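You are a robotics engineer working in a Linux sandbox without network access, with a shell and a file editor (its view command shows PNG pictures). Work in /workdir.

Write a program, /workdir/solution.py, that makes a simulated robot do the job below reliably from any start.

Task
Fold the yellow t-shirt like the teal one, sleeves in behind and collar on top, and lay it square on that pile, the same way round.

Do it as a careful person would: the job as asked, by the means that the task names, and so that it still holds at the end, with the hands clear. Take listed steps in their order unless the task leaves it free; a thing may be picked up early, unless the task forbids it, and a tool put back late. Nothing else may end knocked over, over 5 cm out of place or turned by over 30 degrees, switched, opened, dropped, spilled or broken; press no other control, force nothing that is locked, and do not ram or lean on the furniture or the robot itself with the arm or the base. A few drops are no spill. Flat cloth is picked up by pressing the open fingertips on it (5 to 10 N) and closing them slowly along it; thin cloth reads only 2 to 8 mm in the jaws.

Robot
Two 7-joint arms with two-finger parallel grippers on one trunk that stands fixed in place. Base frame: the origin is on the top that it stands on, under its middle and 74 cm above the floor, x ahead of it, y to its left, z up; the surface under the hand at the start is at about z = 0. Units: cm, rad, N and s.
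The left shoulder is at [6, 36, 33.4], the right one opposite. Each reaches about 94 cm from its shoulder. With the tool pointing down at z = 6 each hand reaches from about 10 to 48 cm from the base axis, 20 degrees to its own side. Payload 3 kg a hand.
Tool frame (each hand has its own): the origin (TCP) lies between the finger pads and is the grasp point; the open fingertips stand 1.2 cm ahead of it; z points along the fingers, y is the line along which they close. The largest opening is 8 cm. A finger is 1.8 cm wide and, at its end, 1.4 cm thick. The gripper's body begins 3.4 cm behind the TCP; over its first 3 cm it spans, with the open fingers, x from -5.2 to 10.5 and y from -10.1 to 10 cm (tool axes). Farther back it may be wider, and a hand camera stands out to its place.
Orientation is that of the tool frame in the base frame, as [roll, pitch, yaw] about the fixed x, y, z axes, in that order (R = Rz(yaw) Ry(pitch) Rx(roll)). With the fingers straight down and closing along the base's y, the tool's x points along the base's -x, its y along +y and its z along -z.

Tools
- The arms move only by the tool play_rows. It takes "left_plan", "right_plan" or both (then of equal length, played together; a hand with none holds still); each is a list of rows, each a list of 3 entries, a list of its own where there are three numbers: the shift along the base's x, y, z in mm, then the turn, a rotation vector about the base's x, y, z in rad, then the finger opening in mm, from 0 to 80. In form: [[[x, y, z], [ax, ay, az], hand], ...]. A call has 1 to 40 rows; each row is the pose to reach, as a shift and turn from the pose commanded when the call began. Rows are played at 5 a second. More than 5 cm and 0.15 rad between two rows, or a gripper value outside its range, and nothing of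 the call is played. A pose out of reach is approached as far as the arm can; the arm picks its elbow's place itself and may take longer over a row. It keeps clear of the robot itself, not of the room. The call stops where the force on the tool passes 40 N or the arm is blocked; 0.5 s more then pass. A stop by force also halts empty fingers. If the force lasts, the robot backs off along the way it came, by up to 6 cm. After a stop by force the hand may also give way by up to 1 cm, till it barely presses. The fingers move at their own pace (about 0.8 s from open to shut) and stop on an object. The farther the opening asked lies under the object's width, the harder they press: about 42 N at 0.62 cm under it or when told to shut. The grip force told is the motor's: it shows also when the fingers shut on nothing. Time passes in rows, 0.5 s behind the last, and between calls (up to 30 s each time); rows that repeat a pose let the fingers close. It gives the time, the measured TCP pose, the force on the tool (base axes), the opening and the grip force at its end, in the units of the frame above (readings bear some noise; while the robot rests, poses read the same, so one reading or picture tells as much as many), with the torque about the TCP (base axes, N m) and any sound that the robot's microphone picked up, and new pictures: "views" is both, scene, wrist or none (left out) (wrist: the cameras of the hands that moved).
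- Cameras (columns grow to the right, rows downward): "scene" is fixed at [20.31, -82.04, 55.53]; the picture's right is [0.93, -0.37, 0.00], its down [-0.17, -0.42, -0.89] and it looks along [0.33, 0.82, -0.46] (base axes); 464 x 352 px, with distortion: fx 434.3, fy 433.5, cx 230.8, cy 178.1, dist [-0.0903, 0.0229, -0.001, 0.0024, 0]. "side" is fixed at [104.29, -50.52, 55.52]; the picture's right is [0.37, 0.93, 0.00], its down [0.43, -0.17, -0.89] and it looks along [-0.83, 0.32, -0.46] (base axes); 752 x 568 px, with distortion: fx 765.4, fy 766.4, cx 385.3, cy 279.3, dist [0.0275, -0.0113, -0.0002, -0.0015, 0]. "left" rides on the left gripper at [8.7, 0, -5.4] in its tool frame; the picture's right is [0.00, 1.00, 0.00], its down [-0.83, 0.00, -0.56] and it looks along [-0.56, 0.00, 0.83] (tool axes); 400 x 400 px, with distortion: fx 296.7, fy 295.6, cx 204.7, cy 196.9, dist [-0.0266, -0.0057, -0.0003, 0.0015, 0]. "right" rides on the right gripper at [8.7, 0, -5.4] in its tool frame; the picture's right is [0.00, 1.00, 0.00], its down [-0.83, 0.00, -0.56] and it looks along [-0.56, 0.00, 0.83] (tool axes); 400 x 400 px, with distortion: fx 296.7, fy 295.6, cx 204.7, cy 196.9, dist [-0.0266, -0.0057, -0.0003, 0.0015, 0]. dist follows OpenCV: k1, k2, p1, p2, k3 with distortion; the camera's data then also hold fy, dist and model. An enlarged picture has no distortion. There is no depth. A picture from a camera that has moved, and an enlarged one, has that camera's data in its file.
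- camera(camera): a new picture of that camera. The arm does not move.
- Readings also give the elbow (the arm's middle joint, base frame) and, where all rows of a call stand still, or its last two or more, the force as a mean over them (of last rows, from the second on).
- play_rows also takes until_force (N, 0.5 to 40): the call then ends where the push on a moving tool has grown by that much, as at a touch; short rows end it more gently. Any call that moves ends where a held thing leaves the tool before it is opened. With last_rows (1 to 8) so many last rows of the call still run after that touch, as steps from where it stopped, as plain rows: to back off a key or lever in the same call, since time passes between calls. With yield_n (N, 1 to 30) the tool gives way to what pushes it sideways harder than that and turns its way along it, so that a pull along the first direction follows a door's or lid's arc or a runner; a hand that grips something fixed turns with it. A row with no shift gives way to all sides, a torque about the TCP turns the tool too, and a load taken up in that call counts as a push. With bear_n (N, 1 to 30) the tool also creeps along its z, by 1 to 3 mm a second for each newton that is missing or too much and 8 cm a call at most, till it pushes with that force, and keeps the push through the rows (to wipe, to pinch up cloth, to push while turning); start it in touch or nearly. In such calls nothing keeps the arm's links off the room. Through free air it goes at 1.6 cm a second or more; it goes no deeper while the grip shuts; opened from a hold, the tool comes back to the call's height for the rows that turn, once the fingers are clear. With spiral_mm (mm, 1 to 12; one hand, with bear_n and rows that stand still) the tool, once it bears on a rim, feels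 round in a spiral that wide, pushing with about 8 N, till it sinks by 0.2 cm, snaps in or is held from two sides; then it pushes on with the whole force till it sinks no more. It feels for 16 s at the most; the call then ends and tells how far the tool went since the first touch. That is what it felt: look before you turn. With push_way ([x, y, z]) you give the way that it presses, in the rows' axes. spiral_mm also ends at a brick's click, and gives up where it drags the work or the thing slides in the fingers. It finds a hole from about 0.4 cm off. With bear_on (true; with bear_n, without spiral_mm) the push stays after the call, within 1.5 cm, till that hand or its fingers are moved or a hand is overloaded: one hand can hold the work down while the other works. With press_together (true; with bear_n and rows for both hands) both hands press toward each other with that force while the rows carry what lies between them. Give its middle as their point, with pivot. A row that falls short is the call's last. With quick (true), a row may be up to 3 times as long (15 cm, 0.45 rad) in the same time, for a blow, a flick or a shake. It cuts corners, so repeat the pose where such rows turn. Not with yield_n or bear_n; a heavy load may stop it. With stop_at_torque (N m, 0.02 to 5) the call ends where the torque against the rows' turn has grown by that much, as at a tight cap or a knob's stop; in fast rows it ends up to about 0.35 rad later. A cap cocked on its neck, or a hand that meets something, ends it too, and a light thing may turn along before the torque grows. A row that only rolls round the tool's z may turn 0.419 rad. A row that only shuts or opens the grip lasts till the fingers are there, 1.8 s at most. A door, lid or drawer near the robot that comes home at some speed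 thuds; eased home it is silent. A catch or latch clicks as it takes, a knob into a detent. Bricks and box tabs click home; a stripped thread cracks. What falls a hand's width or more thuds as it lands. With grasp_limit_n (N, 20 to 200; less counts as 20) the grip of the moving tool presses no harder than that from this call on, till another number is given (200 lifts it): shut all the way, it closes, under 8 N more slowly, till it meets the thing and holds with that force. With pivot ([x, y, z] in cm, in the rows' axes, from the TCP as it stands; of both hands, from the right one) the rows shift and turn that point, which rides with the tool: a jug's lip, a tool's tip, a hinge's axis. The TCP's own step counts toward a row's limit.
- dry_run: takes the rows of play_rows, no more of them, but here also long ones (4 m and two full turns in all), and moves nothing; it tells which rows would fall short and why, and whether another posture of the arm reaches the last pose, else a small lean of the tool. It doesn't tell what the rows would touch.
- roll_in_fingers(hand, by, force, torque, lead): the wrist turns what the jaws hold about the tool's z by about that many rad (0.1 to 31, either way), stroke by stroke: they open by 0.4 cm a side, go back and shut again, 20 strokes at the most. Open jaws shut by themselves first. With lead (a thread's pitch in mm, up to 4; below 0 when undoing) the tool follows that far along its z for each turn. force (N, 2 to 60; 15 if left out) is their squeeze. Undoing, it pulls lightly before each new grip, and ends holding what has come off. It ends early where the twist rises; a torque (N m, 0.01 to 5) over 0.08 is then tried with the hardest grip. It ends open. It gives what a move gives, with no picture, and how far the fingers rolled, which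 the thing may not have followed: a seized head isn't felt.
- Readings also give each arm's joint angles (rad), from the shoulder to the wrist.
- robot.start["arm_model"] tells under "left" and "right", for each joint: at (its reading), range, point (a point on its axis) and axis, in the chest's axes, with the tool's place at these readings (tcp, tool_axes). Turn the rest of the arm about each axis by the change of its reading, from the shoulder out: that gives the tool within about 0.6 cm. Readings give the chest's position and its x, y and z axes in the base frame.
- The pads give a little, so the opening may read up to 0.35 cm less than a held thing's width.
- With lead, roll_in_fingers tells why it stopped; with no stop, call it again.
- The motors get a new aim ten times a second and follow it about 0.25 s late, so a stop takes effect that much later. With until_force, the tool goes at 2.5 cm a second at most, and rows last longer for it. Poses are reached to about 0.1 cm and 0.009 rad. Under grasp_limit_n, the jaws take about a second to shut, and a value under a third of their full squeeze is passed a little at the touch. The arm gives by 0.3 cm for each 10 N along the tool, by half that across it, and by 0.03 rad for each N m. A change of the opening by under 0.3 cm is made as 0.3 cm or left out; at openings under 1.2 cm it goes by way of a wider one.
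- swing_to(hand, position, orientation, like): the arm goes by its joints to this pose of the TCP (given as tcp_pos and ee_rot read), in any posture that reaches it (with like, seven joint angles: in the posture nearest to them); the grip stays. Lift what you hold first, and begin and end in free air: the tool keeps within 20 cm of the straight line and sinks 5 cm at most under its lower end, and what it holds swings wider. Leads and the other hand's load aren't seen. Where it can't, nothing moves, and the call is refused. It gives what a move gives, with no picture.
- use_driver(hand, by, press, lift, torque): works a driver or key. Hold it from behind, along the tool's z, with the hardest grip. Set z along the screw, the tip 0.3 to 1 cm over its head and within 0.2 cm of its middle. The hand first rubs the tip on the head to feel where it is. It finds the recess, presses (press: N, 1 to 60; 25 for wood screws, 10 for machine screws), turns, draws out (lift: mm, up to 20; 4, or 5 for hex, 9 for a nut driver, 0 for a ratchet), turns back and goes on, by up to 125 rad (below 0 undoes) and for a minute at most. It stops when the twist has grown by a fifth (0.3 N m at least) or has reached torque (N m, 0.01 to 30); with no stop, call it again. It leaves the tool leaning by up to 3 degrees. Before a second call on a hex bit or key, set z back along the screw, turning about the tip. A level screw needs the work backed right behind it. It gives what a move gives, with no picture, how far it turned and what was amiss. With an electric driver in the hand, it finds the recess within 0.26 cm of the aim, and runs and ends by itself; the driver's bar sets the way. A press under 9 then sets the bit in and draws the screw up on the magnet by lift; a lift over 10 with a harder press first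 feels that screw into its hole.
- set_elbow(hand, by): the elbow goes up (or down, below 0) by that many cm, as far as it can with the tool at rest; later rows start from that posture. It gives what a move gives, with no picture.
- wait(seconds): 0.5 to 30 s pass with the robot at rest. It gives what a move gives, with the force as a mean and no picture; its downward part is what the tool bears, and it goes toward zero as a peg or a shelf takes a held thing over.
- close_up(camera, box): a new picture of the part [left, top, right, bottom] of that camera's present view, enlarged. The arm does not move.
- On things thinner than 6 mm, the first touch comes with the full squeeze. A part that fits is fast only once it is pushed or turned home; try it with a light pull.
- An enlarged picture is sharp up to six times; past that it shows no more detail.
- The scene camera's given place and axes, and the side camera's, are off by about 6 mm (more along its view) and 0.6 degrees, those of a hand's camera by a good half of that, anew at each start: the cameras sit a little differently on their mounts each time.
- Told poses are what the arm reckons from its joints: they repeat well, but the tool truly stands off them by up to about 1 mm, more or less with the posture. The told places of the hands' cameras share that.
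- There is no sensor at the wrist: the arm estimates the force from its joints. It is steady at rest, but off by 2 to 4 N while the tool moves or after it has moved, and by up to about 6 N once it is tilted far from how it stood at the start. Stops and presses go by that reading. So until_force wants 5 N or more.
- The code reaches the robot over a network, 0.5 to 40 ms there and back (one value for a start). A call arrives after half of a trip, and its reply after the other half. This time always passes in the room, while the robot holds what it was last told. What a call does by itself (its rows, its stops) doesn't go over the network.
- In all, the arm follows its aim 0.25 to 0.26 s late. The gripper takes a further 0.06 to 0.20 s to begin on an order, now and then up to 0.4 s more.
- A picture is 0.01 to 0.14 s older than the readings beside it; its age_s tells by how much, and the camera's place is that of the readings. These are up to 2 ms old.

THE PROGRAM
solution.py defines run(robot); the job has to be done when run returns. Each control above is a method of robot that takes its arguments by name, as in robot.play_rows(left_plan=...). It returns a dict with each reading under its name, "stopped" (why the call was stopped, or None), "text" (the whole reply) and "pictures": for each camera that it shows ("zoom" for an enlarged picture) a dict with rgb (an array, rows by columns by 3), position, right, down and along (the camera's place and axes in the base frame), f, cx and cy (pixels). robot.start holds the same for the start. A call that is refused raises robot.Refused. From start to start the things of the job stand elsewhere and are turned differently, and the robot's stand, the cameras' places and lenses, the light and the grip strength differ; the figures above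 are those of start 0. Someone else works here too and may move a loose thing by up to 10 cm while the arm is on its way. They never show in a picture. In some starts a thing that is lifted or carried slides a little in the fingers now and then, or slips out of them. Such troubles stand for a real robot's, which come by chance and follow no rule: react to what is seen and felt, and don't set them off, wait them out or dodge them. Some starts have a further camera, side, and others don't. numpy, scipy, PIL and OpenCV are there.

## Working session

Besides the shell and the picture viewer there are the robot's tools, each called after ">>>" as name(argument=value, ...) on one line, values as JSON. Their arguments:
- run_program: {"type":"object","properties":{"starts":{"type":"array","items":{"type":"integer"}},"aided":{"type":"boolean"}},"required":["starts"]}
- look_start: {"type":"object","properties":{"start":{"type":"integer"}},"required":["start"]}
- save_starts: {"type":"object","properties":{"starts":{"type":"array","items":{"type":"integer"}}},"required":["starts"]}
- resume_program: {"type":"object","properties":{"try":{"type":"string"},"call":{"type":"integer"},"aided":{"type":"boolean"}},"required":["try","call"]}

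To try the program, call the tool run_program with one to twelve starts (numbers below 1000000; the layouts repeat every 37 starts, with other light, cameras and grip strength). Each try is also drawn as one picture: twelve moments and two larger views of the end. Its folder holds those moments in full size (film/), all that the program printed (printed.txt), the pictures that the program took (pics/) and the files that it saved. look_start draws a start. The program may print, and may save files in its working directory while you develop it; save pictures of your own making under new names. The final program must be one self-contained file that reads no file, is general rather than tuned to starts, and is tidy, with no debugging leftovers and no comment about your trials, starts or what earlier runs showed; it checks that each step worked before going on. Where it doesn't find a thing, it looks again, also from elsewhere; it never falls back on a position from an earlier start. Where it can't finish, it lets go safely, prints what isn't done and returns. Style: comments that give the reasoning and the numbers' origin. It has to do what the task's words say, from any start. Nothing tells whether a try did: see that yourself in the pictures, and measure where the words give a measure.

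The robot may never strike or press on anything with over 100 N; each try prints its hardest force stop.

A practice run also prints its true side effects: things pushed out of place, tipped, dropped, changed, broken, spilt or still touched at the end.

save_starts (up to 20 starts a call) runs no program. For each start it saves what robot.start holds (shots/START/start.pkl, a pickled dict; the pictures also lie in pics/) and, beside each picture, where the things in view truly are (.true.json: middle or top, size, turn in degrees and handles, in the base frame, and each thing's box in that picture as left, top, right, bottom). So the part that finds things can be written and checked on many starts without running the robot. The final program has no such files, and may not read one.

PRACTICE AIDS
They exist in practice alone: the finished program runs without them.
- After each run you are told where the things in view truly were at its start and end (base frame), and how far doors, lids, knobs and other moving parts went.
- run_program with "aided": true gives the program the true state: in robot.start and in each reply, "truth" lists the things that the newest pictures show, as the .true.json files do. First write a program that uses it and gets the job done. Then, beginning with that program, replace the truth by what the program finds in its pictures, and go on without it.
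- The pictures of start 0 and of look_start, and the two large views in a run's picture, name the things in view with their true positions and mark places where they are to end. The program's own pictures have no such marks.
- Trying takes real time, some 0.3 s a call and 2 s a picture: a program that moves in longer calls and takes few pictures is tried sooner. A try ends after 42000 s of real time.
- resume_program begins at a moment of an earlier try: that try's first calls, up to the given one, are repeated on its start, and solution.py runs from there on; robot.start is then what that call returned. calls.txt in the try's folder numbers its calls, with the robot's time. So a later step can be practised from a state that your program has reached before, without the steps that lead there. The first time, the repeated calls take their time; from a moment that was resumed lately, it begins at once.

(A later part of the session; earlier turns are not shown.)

```bash
cd /workdir && cat dev/d_shirt.py
```

```text
# ---------------------------------------------------------------------------------------------------------------------
# The shirt, the tracks that lay it, and where on the table to do so
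#
# The shirt's frame has its origin at the top of the collar, y pointing out of the neck and x towards one sleeve.
# ---------------------------------------------------------------------------------------------------------------------

# One half of the shirt's outline as it lies flat: collar, shoulder, cuff, armpit, hem.
HALF_OUTLINE = np.array([(0, -1.3), (3, -1.1), (4.3, -0.7), (5.15, -0.15), (6.3, -1), (13.8, -4), (19.5, -7.2),
                         (25.1, -11.4), (19.9, -19.1), (16.3, -18), (16.3, -43), (0, -43)])
# The fold line's x at the hem and at the shoulder. Twice 8.9, with the roll of the folds, is the pile's width; the
# strip tapers by 1 cm a side so that its hem end stays hidden when it is folded in half.
FOLDS = (7.9, 8.9)
# Places to pinch, about a finger's width inside the edge. Cloth bends 1.2 to 1.4 cm beside the fingers, so the pinches
# for a fold stand that far beyond its line.
SHOULDER = np.array([FOLDS[1] + 1.2, -3.8])
HEM_FOLD = np.array([FOLDS[0] + 1.4, -41.6])
CUFF = np.array([23.2, -11.7])
HEM_CORNER = np.array([15.0, -41.7])
PACKET_GRIP = np.array([FOLDS[1] - 0.8, -20])
CHORD = SHOULDER[1] - HEM_FOLD[1]
# A pinch gathers some cloth, so the hands draw apart by this much to keep an edge, or a folded edge, taut.
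STRETCH = 0.7
SPREAD = 0.6
# A twisted hand also twists the cloth's edge. That does little harm in opening, but it stays in a fold.
FOLD_TWIST_COST = 0.9
CARRY_TWIST_COST = 1.1
# The half fold and the landing decide how neat the result is, so their costs count double.
CARE = 2
# A pile this near to where it is wanted is not worth a push.
NEAR_ENOUGH = 5.5


def fold_line(y):
    return np.interp(y, (-43, -4), FOLDS)


class Frame:
    """A frame on the table with its y along `angle`; sign -1 mirrors it. Calling it gives points in the base frame."""

    def __init__(self, origin, angle, sign=1):
        self.origin, self.angle, self.sign = np.asarray(origin, float), angle, sign
        self.axes = np.array([sign * unit(angle - np.pi / 2), unit(angle)])

    def __call__(self, points):
        points = np.array(points, float)
        points[..., :2] = self.origin + points[..., :2] @ self.axes
        return points

    def local(self, xy):
        return (xy - self.origin) @ self.axes.T


def patch(xs, ys):
    return np.array([(x, y) for x in xs for y in ys], float)


def mirrored(half):
    return np.vstack([half, half[::-1] * [-1, 1]])


def along_edges(polygon, step=0.5):
    walked = np.r_[0, np.cumsum(length(np.diff(polygon, axis=0)))]
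    return np.stack([np.interp(np.linspace(0, walked[-1], int(walked[-1] / step) + 2), walked, c) for c in polygon.T], -1)


# The outline of a folded shirt about its middle, with the collar towards +y.
PILE_OUTLINE = along_edges(mirrored(np.array([(0, 10.3), (3, 10.5), (5, 11.1), (6.6, 9.9), (8.7, 9.1), (9.2, 8), (9, -2),
                                              (8.7, -9), (7.7, -10.7), (0, -11.4)])))


def pair(hand, a, b):
    """Tracks by hand: a for this hand, b for the other."""
    return dict(zip((hand, OTHER[hand]), np.broadcast_arrays(np.asarray(a, float), np.asarray(b, float))))


def either_way(a, b):
    return [(0, pair(hand, a, b)) for hand in HANDS]


def on_table(points):
    return np.c_[points, [1.5] * len(points)][:, None]


def placed(frame, tracks):
    return {h: frame(track) for h, track in tracks.items()}


def facing(tracks):
    """Add the yaws: the hands face each other, so that the held edge runs flat out of one pinch into the other."""
    return {h: np.c_[tracks[h], bearing(tracks[OTHER[h]] - tracks[h])] for h in HANDS}


def swept(tracks):
    """Points that the cloth between the hands passes over."""
    ends = along_edges(np.hstack([track[:, :2] for track in tracks.values()]), 7)
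    return np.linspace(ends[:, :2], ends[:, 2:], 7).reshape(-1, 2)


def trail(end, way, hang, drag):
    """The track that lays cloth `hang` long, moving along `way` to `end`.

    It starts with the cloth 5 cm clear and comes down at about 45 degrees, which pays the cloth out as fast as it
    lands. It goes `drag` further than that needs, so that the table's friction draws out what has landed.
    """
    rows = np.array([(hang + drag, hang + 5), ((hang + drag) / 2 - 1.5, hang / 2 + 1), (5, 6.5), (0, 2.7)])
    return np.c_[end - rows[:, :1] * way, rows[:, 1]]


def side_tracks(drag, chord=CHORD):
    """Lay the shirt by one side's fold line, from which its far cuff hangs 35 cm.

    The pinched points end up on the back, inside the fold: `aim` allows for that, and for the strip's taper.
    """
    aim = Frame((-0.8, 1.5), np.pi / 2 - 0.07)
    return [aim(trail(SHOULDER - [0, down], (1, 0), 35, drag)) for down in (0, chord)]


def with_sweep(track, by):
    return np.vstack([track, track[-1] + by])


def end_tracks(kind, half, drag):
    """Lay the shirt by its shoulders or its hem. The opening fingers sweep on past the hem, to brush its corners out."""
    if kind == 'shoulders':
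        return [trail((x, -4.6), (0, 1), 39, drag) for x in (half, -half)]
    return [with_sweep(trail((x, HEM_CORNER[1]), (0, -1), 42, drag), (0, -3.5, -0.5)) for x in (half, -half)]


def arc(start, end, z, end_z):
    """The track that folds a flap over. It is flatter than a half circle, so that it does not lift the fold."""
    start, end = np.asarray(start, float), np.asarray(end, float)
    radius = max(length(end - start) / 2, 2)
    return np.array([(*(start + t * (end - start)), z + t * (end_z - z) + up * radius)
                     for t, up in ((0, 0), (0.17, 0.55), (0.5, 0.85), (0.83, 0.52), (1, 0))])


def carried(grips, tracks):
    """The tracks with the way to them put in front: the pinch, then four stops that rise first and then travel.

    The line between the hands turns at a fixed length, by the way round that does not cross the arms.
    """
    t = np.array([0.08, 0.35, 0.7, 1])
    start, end = np.array([grips[h] for h in HANDS]), np.array([tracks[h][0] for h in HANDS])
    across = [(left - right)[:2] for left, right in (start, end)]
    turns = [np.pi / 2 + wrap(bearing(d) - np.pi / 2) for d in across]
    half = min(length(start[0] - start[1]), length(across[1])) / 2 * unit(turns[0] + t * (turns[1] - turns[0]))
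    middle = (np.outer(1 - t, start.mean(0)) + np.outer(t, end.mean(0)))[:, :2]
    z = np.maximum(end[0, 2] * np.array([0.42, 0.8, 1, 1]), start[:, 2].max())
    return {h: np.vstack([grips[h], np.c_[middle + SIDE[h] * half, z], tracks[h]]) for h in HANDS}


def corner_hand(room):
    """The hand for the packet's +x corner, which lands on the pile's -x side."""
    return 'right' if room.pile.axes[0, 1] > 0 else 'left'


def landing(room, xs=(-PACKET_GRIP[0], PACKET_GRIP[0]), hang=20):
    """The tracks that lay the packet on the pile, collar end first, dragging it 8 cm to draw its top layer smooth.

    The hands stop 1.35 cm early, as the held fold rolls on when it is let go; the aim is turned by 0.03 rad against
    the way in which the packet settles.
    """
    drag = 8
    rows = np.array([(hang + drag + 1, hang + 5), (hang + drag, hang - 0.5), (8.5, hang / 2 + 1.5), (2.5, 6), (0, 2.7)])
    rows += [1.35 - hang / 2, PILE_TOP]
    aim = Frame(room.pile.origin, room.pile.angle - 0.03)
    return pair(corner_hand(room), *(aim(np.c_[[x] * len(rows), rows]) for x in xs))


# Ways to hold a hand against the pile's side, as low as the fingertips can go without touching the table. The first
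# three lean ahead, which keeps the gripper's body off a packet on top. Open fingers push at two points and keep the
# pile straight; shut ones can also lean sideways, which holds the wrist off the arm's own column.
Stance = collections.namedtuple('Stance', 'twist ahead sideways z opening')
PUSH_STANCES = [Stance(0, 0.45, 0, 1.75, 80), Stance(0, 0.45, 0.28, 2.05, 0), Stance(0, 0.45, -0.28, 2.05, 0),
                Stance(0, 0, 0, 2.3, 80), Stance(np.pi, 0, 0, 2.3, 80), Stance(np.pi, 0.25, 0, 1.9, 80)]


def push_plans(room, goal, loaded):
    """Plans that slide the pile to a goal by the side that faces away from it, with the finger's face (0.7 cm) on it."""
    by = room.pile.local(goal.origin)
    outward = -np.sign(by) * (abs(by) == abs(by).max())
    across = outward[::-1] * [-1, 1]
    bare, plans = room.with_pile(Frame((999, 0), 0)), []
    for hand, stance in itertools.product(HANDS, PUSH_STANCES[:3] if loaded else PUSH_STANCES):
        if max(length(frame.origin - BASE[hand]) for frame in (room.pile, goal)) > 85:
            continue
        lean = (stance.sideways * across - stance.ahead * outward) @ goal.axes
        # Places along the side, with their costs. A single point of contact has to aim through the pile's middle, or
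        # it turns the pile; it leaves that line only as a last resort, to get further from the column.
        if stance.opening:
            asides = dict.fromkeys((0, -2.5, 2.5) if outward[0] else (0,), 0)
        else:
            way = np.sign(stance.sideways)
            asides = {way + np.clip(-20 * direction(by) @ across, -5, 5): 0.5, -1.5 * way: 16.5}
        for aside, cost in asides.items():
            face = outward * (PILE_HALF + 0.7) + aside * across
            points = [room.pile(face + 2.3 * outward), *np.linspace(room.pile(face), goal(face), 4)]
            track = [pose(point, stance.z, bearing(outward @ goal.axes), lean, stance.opening) for point in points]
            plans.append(Plan(bare, {hand: track}, [hand], cost + 0.1 * abs(aside) + 0.5 * stance.ahead,
                              twists=(stance.twist,), twist_cost=0, leans=[(0, 0)]))
    return plans


def push_cost(room, goal, loaded=False):
    """Capped, because the arm model is more cautious near the column than the robot is."""
    distance = length(goal.origin - room.pile.origin)
    return min([plan.cost for plan in push_plans(room, goal, loaded)] + [3.5]) + 0.02 * distance if distance > 1 else 0


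def way_of(pile, goal):
    return np.linspace(pile(PILE_OUTLINE[::6]), goal(PILE_OUTLINE[::6]), 20).reshape(-1, 2)


def way_is_clear(room, goal):
    """Whether the pile can slide there, overhanging the table by 3 cm at most and keeping off the robot's feet."""
    way = way_of(room.pile, goal)
    least_gap = min(1, room.off_robot(room.pile(PILE_OUTLINE)).min() - 1.5)
    return room.inside_edge(way).min() > -3 and room.off_robot(way).min() > least_gap


def waiting_rooms(room):
    """The room as it is, then with the pile slid as far to either side as it can easily be pushed there and back."""
    yield room
    for way in (-1, 1):
        for x in range(48, 5, -3):
            goal = Frame(room.pile([way * x, 0]), room.pile.angle)
            if (way_is_clear(room, goal)
                    and push_cost(room, goal) + push_cost(room.with_pile(goal), room.pile) < 0.6 + 0.035 * x):
                yield room.with_pile(goal)
                break


def find_docks(room, home):
    """Places for the pile, with their costs, where both hands can land the packet and one push takes the pile home."""
    docks = []
    for by in [(x, 0) for x in range(-36, 19, 3)] + [(0, y) for y in range(9, 36, 3)]:
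        there = room.with_pile(Frame(home(by), home.angle))
        if way_is_clear(room, there.pile):
            cost = CARE * Plan(there, facing(landing(there)), (), twist_cost=0.5).cost
            pushes = push_cost(room, there.pile) + push_cost(there, home, loaded=True) if cost < 6 else 9
            docks.append((cost + pushes, there.pile))
    least = min(cost for cost, _ in docks)
    LOG('docks', [(round(float(cost), 1), home.local(there.origin).round().tolist()) for cost, there in sorted(docks, key=lambda dock: dock[0])[:4]])
    return [(cost - least, dock) for cost, dock in docks if cost < least + 3]


def docking_costs(room, packet):
    """The docks' costs for a packet's outline: the pile must pass it, and leave room for the fingers beside it."""
    costs = []
    for cost, dock in room.docks:
        middle, half = Frame((room.pile.origin + dock.origin) / 2, dock.angle), abs(dock.local(room.pile.origin)) / 2
        costs.append(cost + worry(off_box(middle, PILE_HALF + half, packet).min(-1) - 1.5)
                     + worry(off_box(dock, PILE_HALF, packet).min(-1) - 3.5))
    return np.array(costs)


def best_dock(room, packet, grips, count=2):
    """The cost and place of the best of the `count` cheapest docks, with the whole carry rated."""
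    costs, rated = docking_costs(room, packet), []
    for k in np.argsort(costs)[:count]:
        dock = room.docks[k][1]
        there = room.with_pile(dock) if length(dock.origin - room.pile.origin) > NEAR_ENOUGH else room
        carry = Plan(there, facing(carried(grips, landing(there))), twists=TWISTS[:3], twist_cost=CARRY_TWIST_COST)
        rated.append((costs[k] + CARE * carry.cost, there.pile))
    return min(rated, key=lambda dock: dock[0])


# A way to lay the shirt, in its own frame. `bare` are points of the laid shirt that need bare table, `pinches` those to
# be pinched next, and `loose` those that may droop over an edge. `later` lists the steps that follow, each as
# alternatives of (cost, tracks). Less drag needs less room but smooths less, which `cost` reflects.
Lay = collections.namedtuple('Lay', 'tracks bare pinches loose later cost drag sign packet', defaults=((), 0, 0, 1, ()))
# A lay at a place on the table; `cost` leaves out the arms' cost of the lay itself, `total` includes it.
Site = collections.namedtuple('Site', 'total cost frame lay')


def cone_lays(hand):
    """Lower the shirt by one tip while drawing it 33 cm on, so that its lowest tip lies flat for the other hand."""
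    held = (0, 37, 22)
    tracks = pair(hand, [(0, 4, 51), held, held], [(0, -12, 75), (0, -3, 1.5), (0, 6, 1.5)])
    yield Lay(tracks, patch((-3, 3), (-3, 7)), np.array([(0.0, 2)]), patch((-6, 6), (15, 30)))


def onward(room, kind, grips, share=1.0):
    """A later step that takes the shirt by two grips for a lay of this kind, with the hands either way round."""
    costs = {hand: least_cost(room, kind, [hand]) for hand in HANDS}
    return [(share * min(costs[hand] - min(costs.values()), 8), pair(hand, *on_table(grips))) for hand in HANDS]


def wide_lays(hand, room):
    """Lay the shirt by a cuff (in this hand) and the far hem corner, some 46 cm apart; it hangs 32 cm from that line.

    It lands doubled along the line, with either its shoulders or its hem corners showing. Where the table is narrow,
    the lay may stop `short` and let the held edge slump.
    """
    for drag, short, sign in itertools.product((4, 9, 14), (0, 8), (1, -1)):
        rows = np.array([(0, short - 32 - drag, 37), (0, short - 15 - drag / 2, 18),
                         (0, min(short - 4, -1), 6 + max(short - 3, 0)), (0, 0, 2.6)])
        shoulders = np.array([(20.4, short - 12.9), (1.6, short - 27.8)])
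        hem = np.array([(15, short - 29.5), (-14, short - 29)])
        top = np.array([(17, -21), (10, -27), (-13, -30), (-14, -21), (-8, -12), (8, -12)]) + [0, short]
        yield Lay(pair(hand, rows + [23, 0, 0], rows - [23, 0, 0]), np.array([(-23.0, 0), (-17, -6), (17, -6)]),
                  np.vstack([shoulders, hem]), top, [onward(room, 'shoulders', shoulders[::way], 0.5) for way in (1, -1)],
                  0.06 * (14 - drag) + 0.07 * short, drag, sign)


def side_lays(hand, room):
    """Lay the shirt by a fold line, this hand at the shoulder. Both folds and the packet's pinch follow on that spot."""
    far = np.array([CUFF, HEM_CORNER, SHOULDER]) * [-1, 1]
    flap = pair(hand, *(arc(p, (-2 * fold_line(p[1]) - p[0], p[1]), 1.5, 3)[::2] for p in far[:2]))
    half = either_way(*(arc((x, -41.9), (x, -6), 1.5, 4)[[0, 2, 3, 4]] for x in (FOLDS[0] - 0.6, 0.6 - FOLDS[0])))
    packet = along_edges(mirrored(np.array([(0, 0), (9.5, 0), (9.5, -22.5), (0, -22.5)])), 7)
    for drag, sign in itertools.product((4, 9, 14), (1, -1)):
        corners = pair(corner_hand(room), *on_table([PACKET_GRIP * [sign, 1], PACKET_GRIP * [-sign, 1]]))
        yield Lay(pair(hand, *side_tracks(drag)), patch((-9, 0, 9), np.linspace(-43, 0, 9)), far,
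                  patch([-16.3], np.linspace(-43, -5, 6)), [[(0, flap)], half, [(0, corners)]],
                  0.06 * (14 - drag), drag, sign, packet)


def end_lays(hand, room, kind):
    """Lay the shirt face up by its shoulders or hem, so that the hands can go on to a good site for the side lay."""
    side_sites = {(h, site.frame.sign): site for h in HANDS for site in sites(room, 'side', h)[::-1]}
    grips = np.array([SHOULDER, HEM_FOLD])
    least = min(site.total for site in side_sites.values())
    later = [[(site.total - least, pair(h, *on_table(grips) * [-sign, 1, 1])) for (h, sign), site in side_sites.items()]]
    if kind == 'shoulders':
        later.append(onward(room, 'hem', [HEM_CORNER, HEM_CORNER * [-1, 1]]))
    half, top = (12, -8) if kind == 'shoulders' else (15, -2)
    for drag, cost in ((3, 1.2), (7, 0.4), (11, 0)):
        yield Lay(pair(hand, *end_tracks(kind, half, drag)), patch((-8, 0, 8), np.linspace(-38, top, 7)),
                  mirrored(np.array([SHOULDER, HALF_OUTLINE[10]])),
                  mirrored(np.array([(16.3, -30), (18, -18), (18, -6), (5, 0)])), later, cost, drag)


def rough_sites(room, lay, angle, spots):
    """A few of the best places for a lay at one angle, rated by the ground under it and by reach_cost."""
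    turned = Frame((0, 0), angle, lay.sign)
    if direction(turned(lay.tracks['left'][-1] - lay.tracks['right'][-1])[:2])[1] < -0.45:  # The arms would cross.
        return []
    origins = spots - turned(lay.bare.mean(0))
    cost = lay.cost + worry(room.free(origins[:, None] + turned(lay.bare)).min(1) - 0.5)
    origins, cost = np.c_[origins, 0 * cost][cost < 5, None], cost[cost < 5]
    if not len(cost):
        return []

    def at(points):
        return origins[..., :2] + turned(points)

    def reach(tracks):
        return reach_cost({h: origins + turned(track) for h, track in tracks.items()}).max(1) / 2

    # After the side lay every pinch is needed; after the others, one without footing only narrows the choice.
    pinches, most = at(lay.pinches), 15 if len(lay.packet) else 3
    cost += (worry(room.footing(pinches) - 1.5).clip(max=most) + 0.6 * (room.off_pile(pinches) < 0)).sum(1)
    cost += 1.5 * (1 - np.clip(room.free(at(lay.loose)) / 4 + 0.5, 0, 1)).mean(1)
    cost += worry(room.off_robot(at(swept(lay.tracks))).min(1) - 1)
    ends = at([track[-1, :2] for track in lay.tracks.values()])
    cost += worry(room.inside_edge(ends).min(1) / 2 + 1.5) + worry(room.off_pile(ends).min(1) - 3).clip(max=1.5)
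    total = cost + reach(lay.tracks) + sum(np.min([extra + reach(tracks) for extra, tracks in step], 0)
                                           for step in lay.later)
    if len(lay.packet):  # For the half fold, two grippers have to fit side by side at the strip's hem.
        hem = at(patch((-FOLDS[0], FOLDS[0]), [-43]))
        cramped = worry(np.minimum(room.off_robot(hem), room.off_pile(hem) + 3).min(1) / 2 - 4.5).clip(max=3)
        cost, total = cost + cramped, total + cramped + docking_costs(room, at(lay.packet)).min(0)
    return [Site(total[i], cost[i], Frame(origins[i, 0, :2], angle, lay.sign), lay) for i in np.argsort(total)[:5:2]]


def rated_site(room, site):
    """The site rated anew with the full arm model, for the lay and for the steps that follow it."""
    _, cost, frame, lay = site

    def arms(tracks, pinching=HANDS):
        twist_cost = FOLD_TWIST_COST if pinching and len(lay.packet) else 0.15
        return Plan(room, facing(placed(frame, tracks)), pinching, twists=TWISTS[:3], twist_cost=twist_cost).cost

    later = [min(extra + arms(tracks) for extra, tracks in step) for step in lay.later]
    if len(lay.packet):
        grips = {h: track[0] for h, track in placed(frame, lay.later[-1][0][1]).items()}
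        later = [later[0], CARE * later[1], best_dock(room, frame(lay.packet), grips)[0]]
    cost += sum(later)
    return Site(cost + arms(lay.tracks, ()), cost, frame, lay)


def sites(room, kind, hand):
    """Sites for a kind of lay, best first, out of every 2 cm and 10 degrees. They are kept till the pile has moved."""
    if length(room.pile.origin - room.pile_for_sites.origin) > 4:
        room.sites, room.pile_for_sites = {}, room.pile
    if (kind, hand) not in room.sites:
        lays = dict(cone=cone_lays(hand), wide=wide_lays(hand, room),
                    side=side_lays(hand, room)).get(kind, end_lays(hand, room, kind))
        spots = patch(np.arange(8, 66, 2.0), np.arange(-44, 45, 2.0))  # All that both hands can reach.
        spots = spots[room.free(spots) > 1]
        found = [site for lay in lays for degrees in range(0, 360, 10)
                 for site in rough_sites(room, lay, np.radians(degrees), spots)]
        found = sorted(found, key=lambda site: site.total)[:dict(cone=10, side=50).get(kind, 20)]
        room.sites[kind, hand] = sorted((rated_site(room, site) for site in found), key=lambda site: site.total)
        LOG('sites', kind, hand, [round(float(s.total), 1) for s in room.sites[kind, hand][:3]])
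    return room.sites[kind, hand]


def least_cost(room, kind, hands=HANDS):
    return min([site.total for hand in hands for site in sites(room, kind, hand)] + [20])
```

```bash
cd /workdir && cat dev/g_job.py | sed -n 1,300p
```

```text
# ---------------------------------------------------------------------------------------------------------------------
# The job
# ---------------------------------------------------------------------------------------------------------------------

# The whole job takes about 300 s, so a fresh start is only worth making while a good deal more than that is left.
LAST_FRESH_START = 800
TIME_LIMIT = 1200
MOST_STEPS = 200
# The flat shirt covers 1480 square cm; with under a third of that it is a heap. Its print covers about 40, and with more
# than 15 of those in view, the front is up.
PART_OPEN, PRINT_IN_VIEW = 480, 15
# A way to take the shirt for a lay: where and how each hand pinches, the lay's tracks and site, and a cost to add.
Option = collections.namedtuple('Option', 'grips pinches tracks site cost')


class Job(Worker):
    """Looks at the shirt, does the step that its stage calls for, and looks again.

    `home` is where the pile was found and `waiting` where it stands during the folding. `lays` are those made since
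    the shirt was last shaken out, `shakes` the parts that it was shaken out by since the last of them.
    """

    def __init__(self, robot):
        super().__init__(robot)
        self.stage, self.centre, self.heading, self.berth = 'open', None, 0.0, None
        self.home = self.waiting = self.seat = None
        self.lays, self.shakes, self.tried = [], [], collections.Counter()
        # A refused call, or an outline that the geometry cannot use, is dealt with like any other setback.
        self.setbacks = (Setback, robot.Refused, ValueError, IndexError)

    # Finding things

    def survey(self):
        """Look over the whole table from high up, from three pairs of places if need be. Gives the shirt's shape."""
        for x, y, z in ((33, 24, 72), (24, 36, 70), (42, 24, 64)):
            self.swing({h: camera_pose(np.array([x, y * SIDE[h], z]), [x + 7, y * SIDE[h]]) for h in HANDS})
            pics = [self.picture(h) for h in HANDS]
            LOG.truth(LOG.last, 'SURVEY')
            if not self.room:
                for k, h in enumerate(HANDS):  # Between the robot's feet there is sure to be table.
                    gains = colour_gains(pics[k], np.pad(patch(range(16), SIDE[h] * np.arange(9, 23)), ((0, 0), (0, 1))))
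                    pics[k], self.gains[h] = balanced(pics[k], gains), gains * self.gains[h]
                LOG('gains', *self.gains.values())
                flaw, pile = min((find_pile([pic], (35, 28 * SIDE[h])) for h, pic in zip(HANDS, pics)), key=lambda f: f[0])
                if flaw > 0.6:
                    continue
                self.room, self.home, self.waiting = Room(*find_table(pics), pile), pile, pile
                LOG('room', flaw, self.room.edges, pile.origin, round(np.degrees(pile.angle)))
            shape = max((Shape(pics, (35, y), self.cloth_height) for y in (-20, 25)), key=lambda s: s.area)
            if shape.area > 100:
                self.centre = shape.points.mean(0)
                return shape
        raise Lost('the yellow shirt was not found' if self.room else 'the pile was not found')

    def cloth_height(self, xy):
        """The height of the shirt's outline, which grows with its layers."""
        if self.stage in ('landed', 'home'):
            return np.full(xy.shape[:-1], PILE_TOP + 1.3)
        return self.room.height(xy) + dict(strip=1.0, packet=1.7).get(self.stage, 0.5)

    def see_shirt(self):
        """Measure the shirt where it should be; look again if it is at the view's rim, and everywhere if it is gone."""
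        on_pile = self.stage in ('landed', 'home')
        for _ in range(2):
            pics = self.watch_pile(self.centre) if on_pile else self.look(self.centre)
            LOG.truth(LOG.last, 'LOOK ' + self.stage)
            if not on_pile:
                self.follow_pile(pics)
            shape = Shape(pics, self.centre, self.cloth_height)
            if shape.area < 100:
                return self.survey()
            before, self.centre = self.centre, shape.points.mean(0)
            if length(self.centre - before) < 15:
                break
        LOG('area', round(shape.area), 'print', shape.printed)
        return shape

    def make_room(self, shape):
        """Leave the pile where it is if the four kinds of lay have easy sites; otherwise slide it to where they do."""
        rated = []
        for room in waiting_rooms(self.room):
            if room is self.room or shape.inside(way_of(self.home, room.pile)).max() < 0:
                room.docks = find_docks(room, self.home)
                cost = sum(least_cost(room, kind) for kind in ('side', 'hem', 'shoulders'))
                cost += np.mean([least_cost(room, 'wide', [h]) for h in HANDS])
                LOG('waiting', self.home.local(room.pile.origin), cost)
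                rated.append((cost + 0.5 * (room is not self.room), room))
                if cost < 7.5:
                    break
        self.room = min(rated, key=lambda r: r[0])[1]
        self.waiting, self.room.pile = self.room.pile, self.home
        if self.waiting is not self.home:
            self.move_bare_pile(self.waiting)

    # Opening the shirt

    def inset(self, usual):
        """How far inside the cloth's edge to pinch: further in after each pinch that came up empty."""
        return usual + 0.4 * min(self.empty_pinches, 3)

    def carry_plan(self, grips, pinches, tracks, cost, note, twist_cost):
        """A plan for a whole pinch, carry and lay; short carries that keep the cloth off the robot's feet are liked."""
        tracks = carried(grips, tracks)
        cost += 0.3 * worry(self.room.off_robot(swept({h: track[1:5] for h, track in tracks.items()})).min())
        cost += 0.003 * length(tracks['left'][4] - tracks['left'][1])
        return Plan(self.room, facing(tracks), pinches, cost, note, twist_cost=twist_cost)

    def lay_plans(self, options):
        """Plans for the 30 likeliest options that have footing for their pinches and do not cross the arms."""
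        options = [o for o in options if direction(o.grips['left'] - o.grips['right'])[1] > -0.75
                   and min(self.room.footing(o.grips[h][:2]) for h in o.pinches) > 0.7]
        options.sort(key=lambda o: o.site.total + o.cost + min(reach_cost(o.grips) / 2, 5))
        return [self.carry_plan(grips, pinches, {h: self.room.over_pile(site.frame(track)) for h, track in tracks.items()},
                                site.cost + cost, site, 0.4) for grips, pinches, tracks, site, cost in options[:30]]

    def cone_plans(self, spot, heading, part, side):
        """Plans to hang the shirt from one spot, 55 cm up, which is clear of the table, and to trail it for the other hand.

        If it is known which part is held (and, for a cuff, on which side), the hands are chosen to suit the later lays.
        """
        plans = []
        for holder in self.holding or HANDS:
            sleeve_hand = OTHER[holder] if part == 'hem' else holder
            later = least_cost(self.room, 'wide', [sleeve_hand])
            if side:
                later += least_cost(self.room, 'shoulders', [holder if side > 0 else OTHER[holder]])
            pinches, twists = ({}, (0,)) if self.holding else ({holder: AT_TIP}, TWISTS[:5] + (np.pi,))
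            for site in sites(self.room, 'cone', holder)[:6]:
                high, low = site.frame(site.lay.tracks[holder][:2])
                middle = [middle_yaw(holder, xy) for xy in (spot, high)]
                first, last = middle + wrap(np.array([heading, site.frame.angle + np.pi]) - middle)
                track = [(*spot, first), (*(spot + 0.15 * (high - spot))[:2], max(24, spot[2]), first),
                         (*(spot + high)[:2] / 2, 50, (first + last) / 2), (*high[:2], 55, last), (*low, last)]
                plans.append(Plan(self.room, {holder: track}, pinches, site.cost + later,
                                  (site.frame, sleeve_hand), twists))
        return plans

    def shake_out(self, shape, spot, heading, part, side=0):
        """Hang the shirt from one spot, take its lowest tip with the other hand, and lay it out wide between the two.

        From wherever it hangs, the lowest tip is a cuff or a hem corner; and from one of those, it is the far one.
        """
        stops, (frame, sleeve_hand) = self.take(shape, self.cone_plans(spot, heading, part, side))
        self.stage, self.centre = 'open', frame([0, 15])
        self.shakes = [part] if self.lays else self.shakes + [part]
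        self.lays, self.tried = [], collections.Counter(held=part == 'held')
        self.lift(*stops)

        holder, = self.holding
        held = self.arms.now(holder)[:3]
        shape = Shape(self.watch(OTHER[holder], frame([0, 6]), 40), frame([0, 6]), self.cloth_height)
        LOG.truth(LOG.last, 'WATCH cone')
        points = shape.grid.xy[shape.depth > self.inset(1.0)]
        points = points[(length(points - frame([0, 4])) < 20) & (self.room.footing(points) > 1)]
        if not len(points):
            self.put_down()
            raise Setback('the trailing tip is out of reach')
        # A cuff that trails within 4 cm of the farthest tip is the better hold: it draws the sleeve and shoulder out flat.
        cuffs = np.reshape([sleeve(CUFF) for sleeve in find_sleeves(shape)], (-1, 1, 2))
        worth = length(points - held[:2]) + 4 * (length(points - cuffs) < 1).any(0)
        LOG('  trailing cuffs', cuffs.ravel(), 'picked', points[worth.argmax()], 'farthest', points[length(points - held[:2]).argmax()])
        grips = {holder: held, OTHER[holder]: self.room.spot(points[worth.argmax()])}
        options = [Option(grips, {OTHER[holder]: AT_SEAM}, site.lay.tracks, site, 0)
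                   for site in sites(self.room, 'wide', sleeve_hand)]
        stops, site = self.take(shape, self.lay_plans(options))
        LOG('WIDE', site.frame.origin, round(np.degrees(site.frame.angle)), site.frame.sign, 'sleeve hand', sleeve_hand, 'laycost', site.lay.cost)
        self.centre = site.frame([0, -15])
        self.carry_and_lay(stops, feel=2.0)

    def shoulder_grip(self, shape, top, x):
        return self.room.spot(top([x, np.clip(shape.extent(top, 1, [x], 1)[0], -5.5, -1) - self.inset(1.3)]))

    def lay_on_side(self, shape, tops, corners, slack=(-np.inf, 6)):
        """The first fold. It needs the shirt face up, four fifths open, and straight along one fold line.

        `slack` is the range of costs to consider, above the best site's. It moves up with each lay that did not help.
        """
        options = []
        is_open = shape.area > 1150 and shape.printed > PRINT_IN_VIEW
        for flaw, collar, hem in find_flat_sides(shape, clean(corners) if is_open else []):
            grips = (self.shoulder_grip(shape, collar, SHOULDER[0]),
                     self.room.spot(hem([HEM_FOLD[0], -43 + self.inset(1.4)])))
            chord = length((grips[0] - grips[1])[:2])
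            LOG('  side', collar.sign, 'flaw', flaw, 'chord', chord, 'inside', shape.inside(grips[0][:2]))
            # A lay by the hem leaves the shirt as flat as it gets, so after one, a fair match has to do.
            if shape.inside(grips[0][:2]) > 0.8 and (flaw < 0.33 and abs(chord - CHORD) < 1.3 or 'hem' in self.lays):
                flaw += 0.25 * all(top.sign != collar.sign for _, top in tops)  # A side with a flat sleeve is the better.
                options += [Option(pair(hand, *grips), {hand: AT_SEAM, OTHER[hand]: AT_OPEN_HEM},
                                   pair(hand, *side_tracks(site.lay.drag, chord + STRETCH)), site, 2 * flaw)
                            for hand in HANDS for site in sites(self.room, 'side', hand) if site.frame.sign != collar.sign]
        low, high = np.add(slack, least_cost(self.room, 'side') + 3 * len(self.lays[1:]))
        plans = self.lay_plans(options)
        LOG('  limit side', high, min([plan.cost for plan in plans] + [99])) if plans else None
        stops, site = self.take(shape, [plan for plan in plans if low <= plan.cost < high])
        self.stage, self.berth, self.centre, self.heading = 'side', site.frame, site.frame([-3, -20]), site.frame.angle
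        self.lays.append('side')
        LOG('SIDE berth', site.frame([0, -21.5]), round(np.degrees(site.frame.angle)), site.frame.sign, 'drag', site.lay.drag, 'last True')
        self.carry_and_lay(stops)

    def lay_on_side_awkwardly(self, shape, tops, corners):
        """An awkward fold is often spoilt, but it is better than shaking out a shirt that lies open."""
        self.lay_on_side(shape, tops, corners, slack=(6, 14))

    def end_options(self, kind, grips, span, up):
        """Options to lay the shirt face up; one that is face down is turned over by swapping the grips' tracks."""
        return [Option(pair(hand, *grips[::1 if up else -1]), dict.fromkeys(HANDS, AT_CORNER if kind == 'hem' else AT_SEAM),
                       pair(hand, *end_tracks(kind, (span + STRETCH) / 2, site.lay.drag)), site, 0)
                for hand in HANDS for site in sites(self.room, kind, hand)]

    def lay_by_end(self, shape, kind, options, feel):
        """Straight after a shake-out, another is better than an awkward lay; the more have been made, the less so."""
        limit = least_cost(self.room, kind) + (9 if self.lays else 1.2 + len(self.shakes))
        plans = self.lay_plans(options)
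        LOG('  limit', kind, limit, min([plan.cost for plan in plans] + [99])) if plans else None
        stops, site = self.take(shape, [plan for plan in plans if plan.cost < limit])
        self.centre = site.frame([0, -21])
        self.lays.append(kind)
        LOG('END LAY', kind, self.centre, round(np.degrees(site.frame.angle)), 'drag', site.lay.drag)
        self.carry_and_lay(stops, feel, sweep=kind == 'hem')

    def lay_by_hem(self, shape, tops, corners):
        """The hem is two corners 32.6 cm apart, or less where it is wavy, and in line within 11 degrees.

        If it is bunched by over 5 cm, it has to be in line within 4.5 degrees to be told from a side of the shirt.
        """
        options, up = [], shape.printed > PRINT_IN_VIEW
        in_vain = up and self.lays[-2:] == ['hem', 'hem']
        for a, b in itertools.permutations([] if in_vain else corners, 2):
            frame, span = Frame(b.apex, bearing(a.apex - b.apex) + np.pi / 2), length(a.apex - b.apex)
            least = np.cos(np.radians(11 if span > 27.5 else 4.5))
            in_line = all(frame.axes[1] @ sum(c.edges) > 0.7 and abs(c.edges @ frame.axes[0]).max() > least for c in (a, b))
            if in_line and 25 < span < 33.5 and clean([a, b]):
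                grips = [self.room.spot(c.apex + self.inset(1.3) * sum(c.edges)) for c in (a, b)]
                options += self.end_options('hem', grips, 2 * (HALF_OUTLINE[10, 0] - self.inset(1.3)), up)
        self.lay_by_end(shape, 'hem', options, 0.8)

    def lay_by_shoulders(self, shape, tops, corners):
        """Each shoulder is pinched as far out as its seam lies free, from 11 down to 7.5 cm off the middle."""
        options = []
        if tops and self.lays[-1:] != ['shoulders']:
            top = Frame(tops[0][1].origin, tops[0][1].angle)
            xs = np.arange(11, 7, -0.5)
            seam = np.interp(xs, *HALF_OUTLINE[:8].T)
            flat = [way * xs[(shape.inside(top(np.c_[way * (xs + 1), seam - 1.8])) > 0.3)
                             & (shape.extent(top, 1, way * xs, 1) < seam + 2.5)] for way in (1, -1)]
            LOG('  shoulders', [x[:1] for x in flat], 'up', face_up(shape, top))
            if all(len(x) for x in flat):
                grips = [self.shoulder_grip(shape, top, x[0]) for x in flat]
                options = self.end_options('shoulders', grips, length((grips[0] - grips[1])[:2]), face_up(shape, top))
        self.lay_by_end(shape, 'shoulders', options, 0)

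    def shake_grips(self, shape, tops, corners):
        """Spots to hang the shirt from, as (place, heading, part, side): cuffs, then hem corners, then any lobe.

        Spots that were only just let go of would give the same result, and so would parts that were tried lately; they go
        last. A cuff, which opens the shirt most often, gets two goes before that.
        """
        lobes = shape.lobes(self.room)
        if not self.shakes:  # A heap's longest lobe is mostly the hem; the lobe next to it is likelier to be a sleeve.
            others = [lobe for lobe in lobes[1:] if lobe[0] > 0.8 * lobes[1][0]]
            lobes = sorted(others, key=lambda lobe: length(lobe[1] - lobes[0][1])) + lobes
        if 'side' in self.lays:  # A spoilt fold comes undone best from its collar end.
            lobes.sort(key=lambda lobe: -lobe[1] @ unit(self.heading))
        grips = [(top(CUFF), bearing(top([0, -25]) - top(CUFF)), 'cuff', top.sign * (1 if face_up(shape, top) else -1))
                 for flaw, top in tops if flaw < 0.37]
        grips += [(sleeve(CUFF), bearing(sleeve([0, -25]) - sleeve(CUFF)), 'cuff', 0)
                  for sleeve in (find_sleeves(shape) if shape.area > PART_OPEN else [])
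                  if all(length(sleeve(CUFF) - grip[0]) > 5 for grip in grips)]
        grips += [(c.apex + self.inset(1.3) * sum(c.edges), bearing(sum(c.edges)), 'hem', 0) for c in clean(corners)]
        grips += [(spot + self.inset(0) * unit(heading), heading, f'lobe {k}', 0)
                  for k, (_, spot, heading) in enumerate(lobes)]

        def staleness(grip):
            spot, _, part, _ = grip
            just_held = not self.lays and length(self.let_go - spot).min() < 7
            return 2 * just_held + self.shakes[1:][-3:].count(part) + (part != 'cuff')

        return sorted((grip for grip in grips if self.room.footing(grip[0]) > 1.2), key=staleness)

    def open_out(self, shape):
        """Make the most advanced lay that the shirt's shape allows, or else shake it out; also after four lays in vain."""
        tops = find_tops(shape)
        # In a heap, or near a cuff, a corner is not the hem's.
        corners = [c for c in shape.corners() if c.flaw < 1.5 * CLEAN_CORNER and shape.area > PART_OPEN
                   and all(length(c.apex - top(CUFF)) > 11 for _, top in tops)]
        LOG('tops', [(round(f, 2), t.sign) for f, t in tops], 'corners', [(round(float(c.flaw), 2), c.apex.round(1).tolist()) for c in shape.corners()[:4]])
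        ends = [self.lay_by_hem, self.lay_by_shoulders] if len(self.lays) < 4 else []
        if self.lays[-1:] == ['hem'] and shape.printed > PRINT_IN_VIEW:  # That lay worked, so the other end is at fault.
            ends.reverse()
        for lay in (self.lay_on_side, *ends, self.lay_on_side_awkwardly):
            attempt = lay.__name__, len(self.lays)
            if 'side' not in self.lays and self.tried[attempt] < 3:
                self.tried[attempt] += 1
                try:
                    return lay(shape, tops, corners)
                except NoWay:
                    LOG('NoWay', lay.__name__)
                    continue
```

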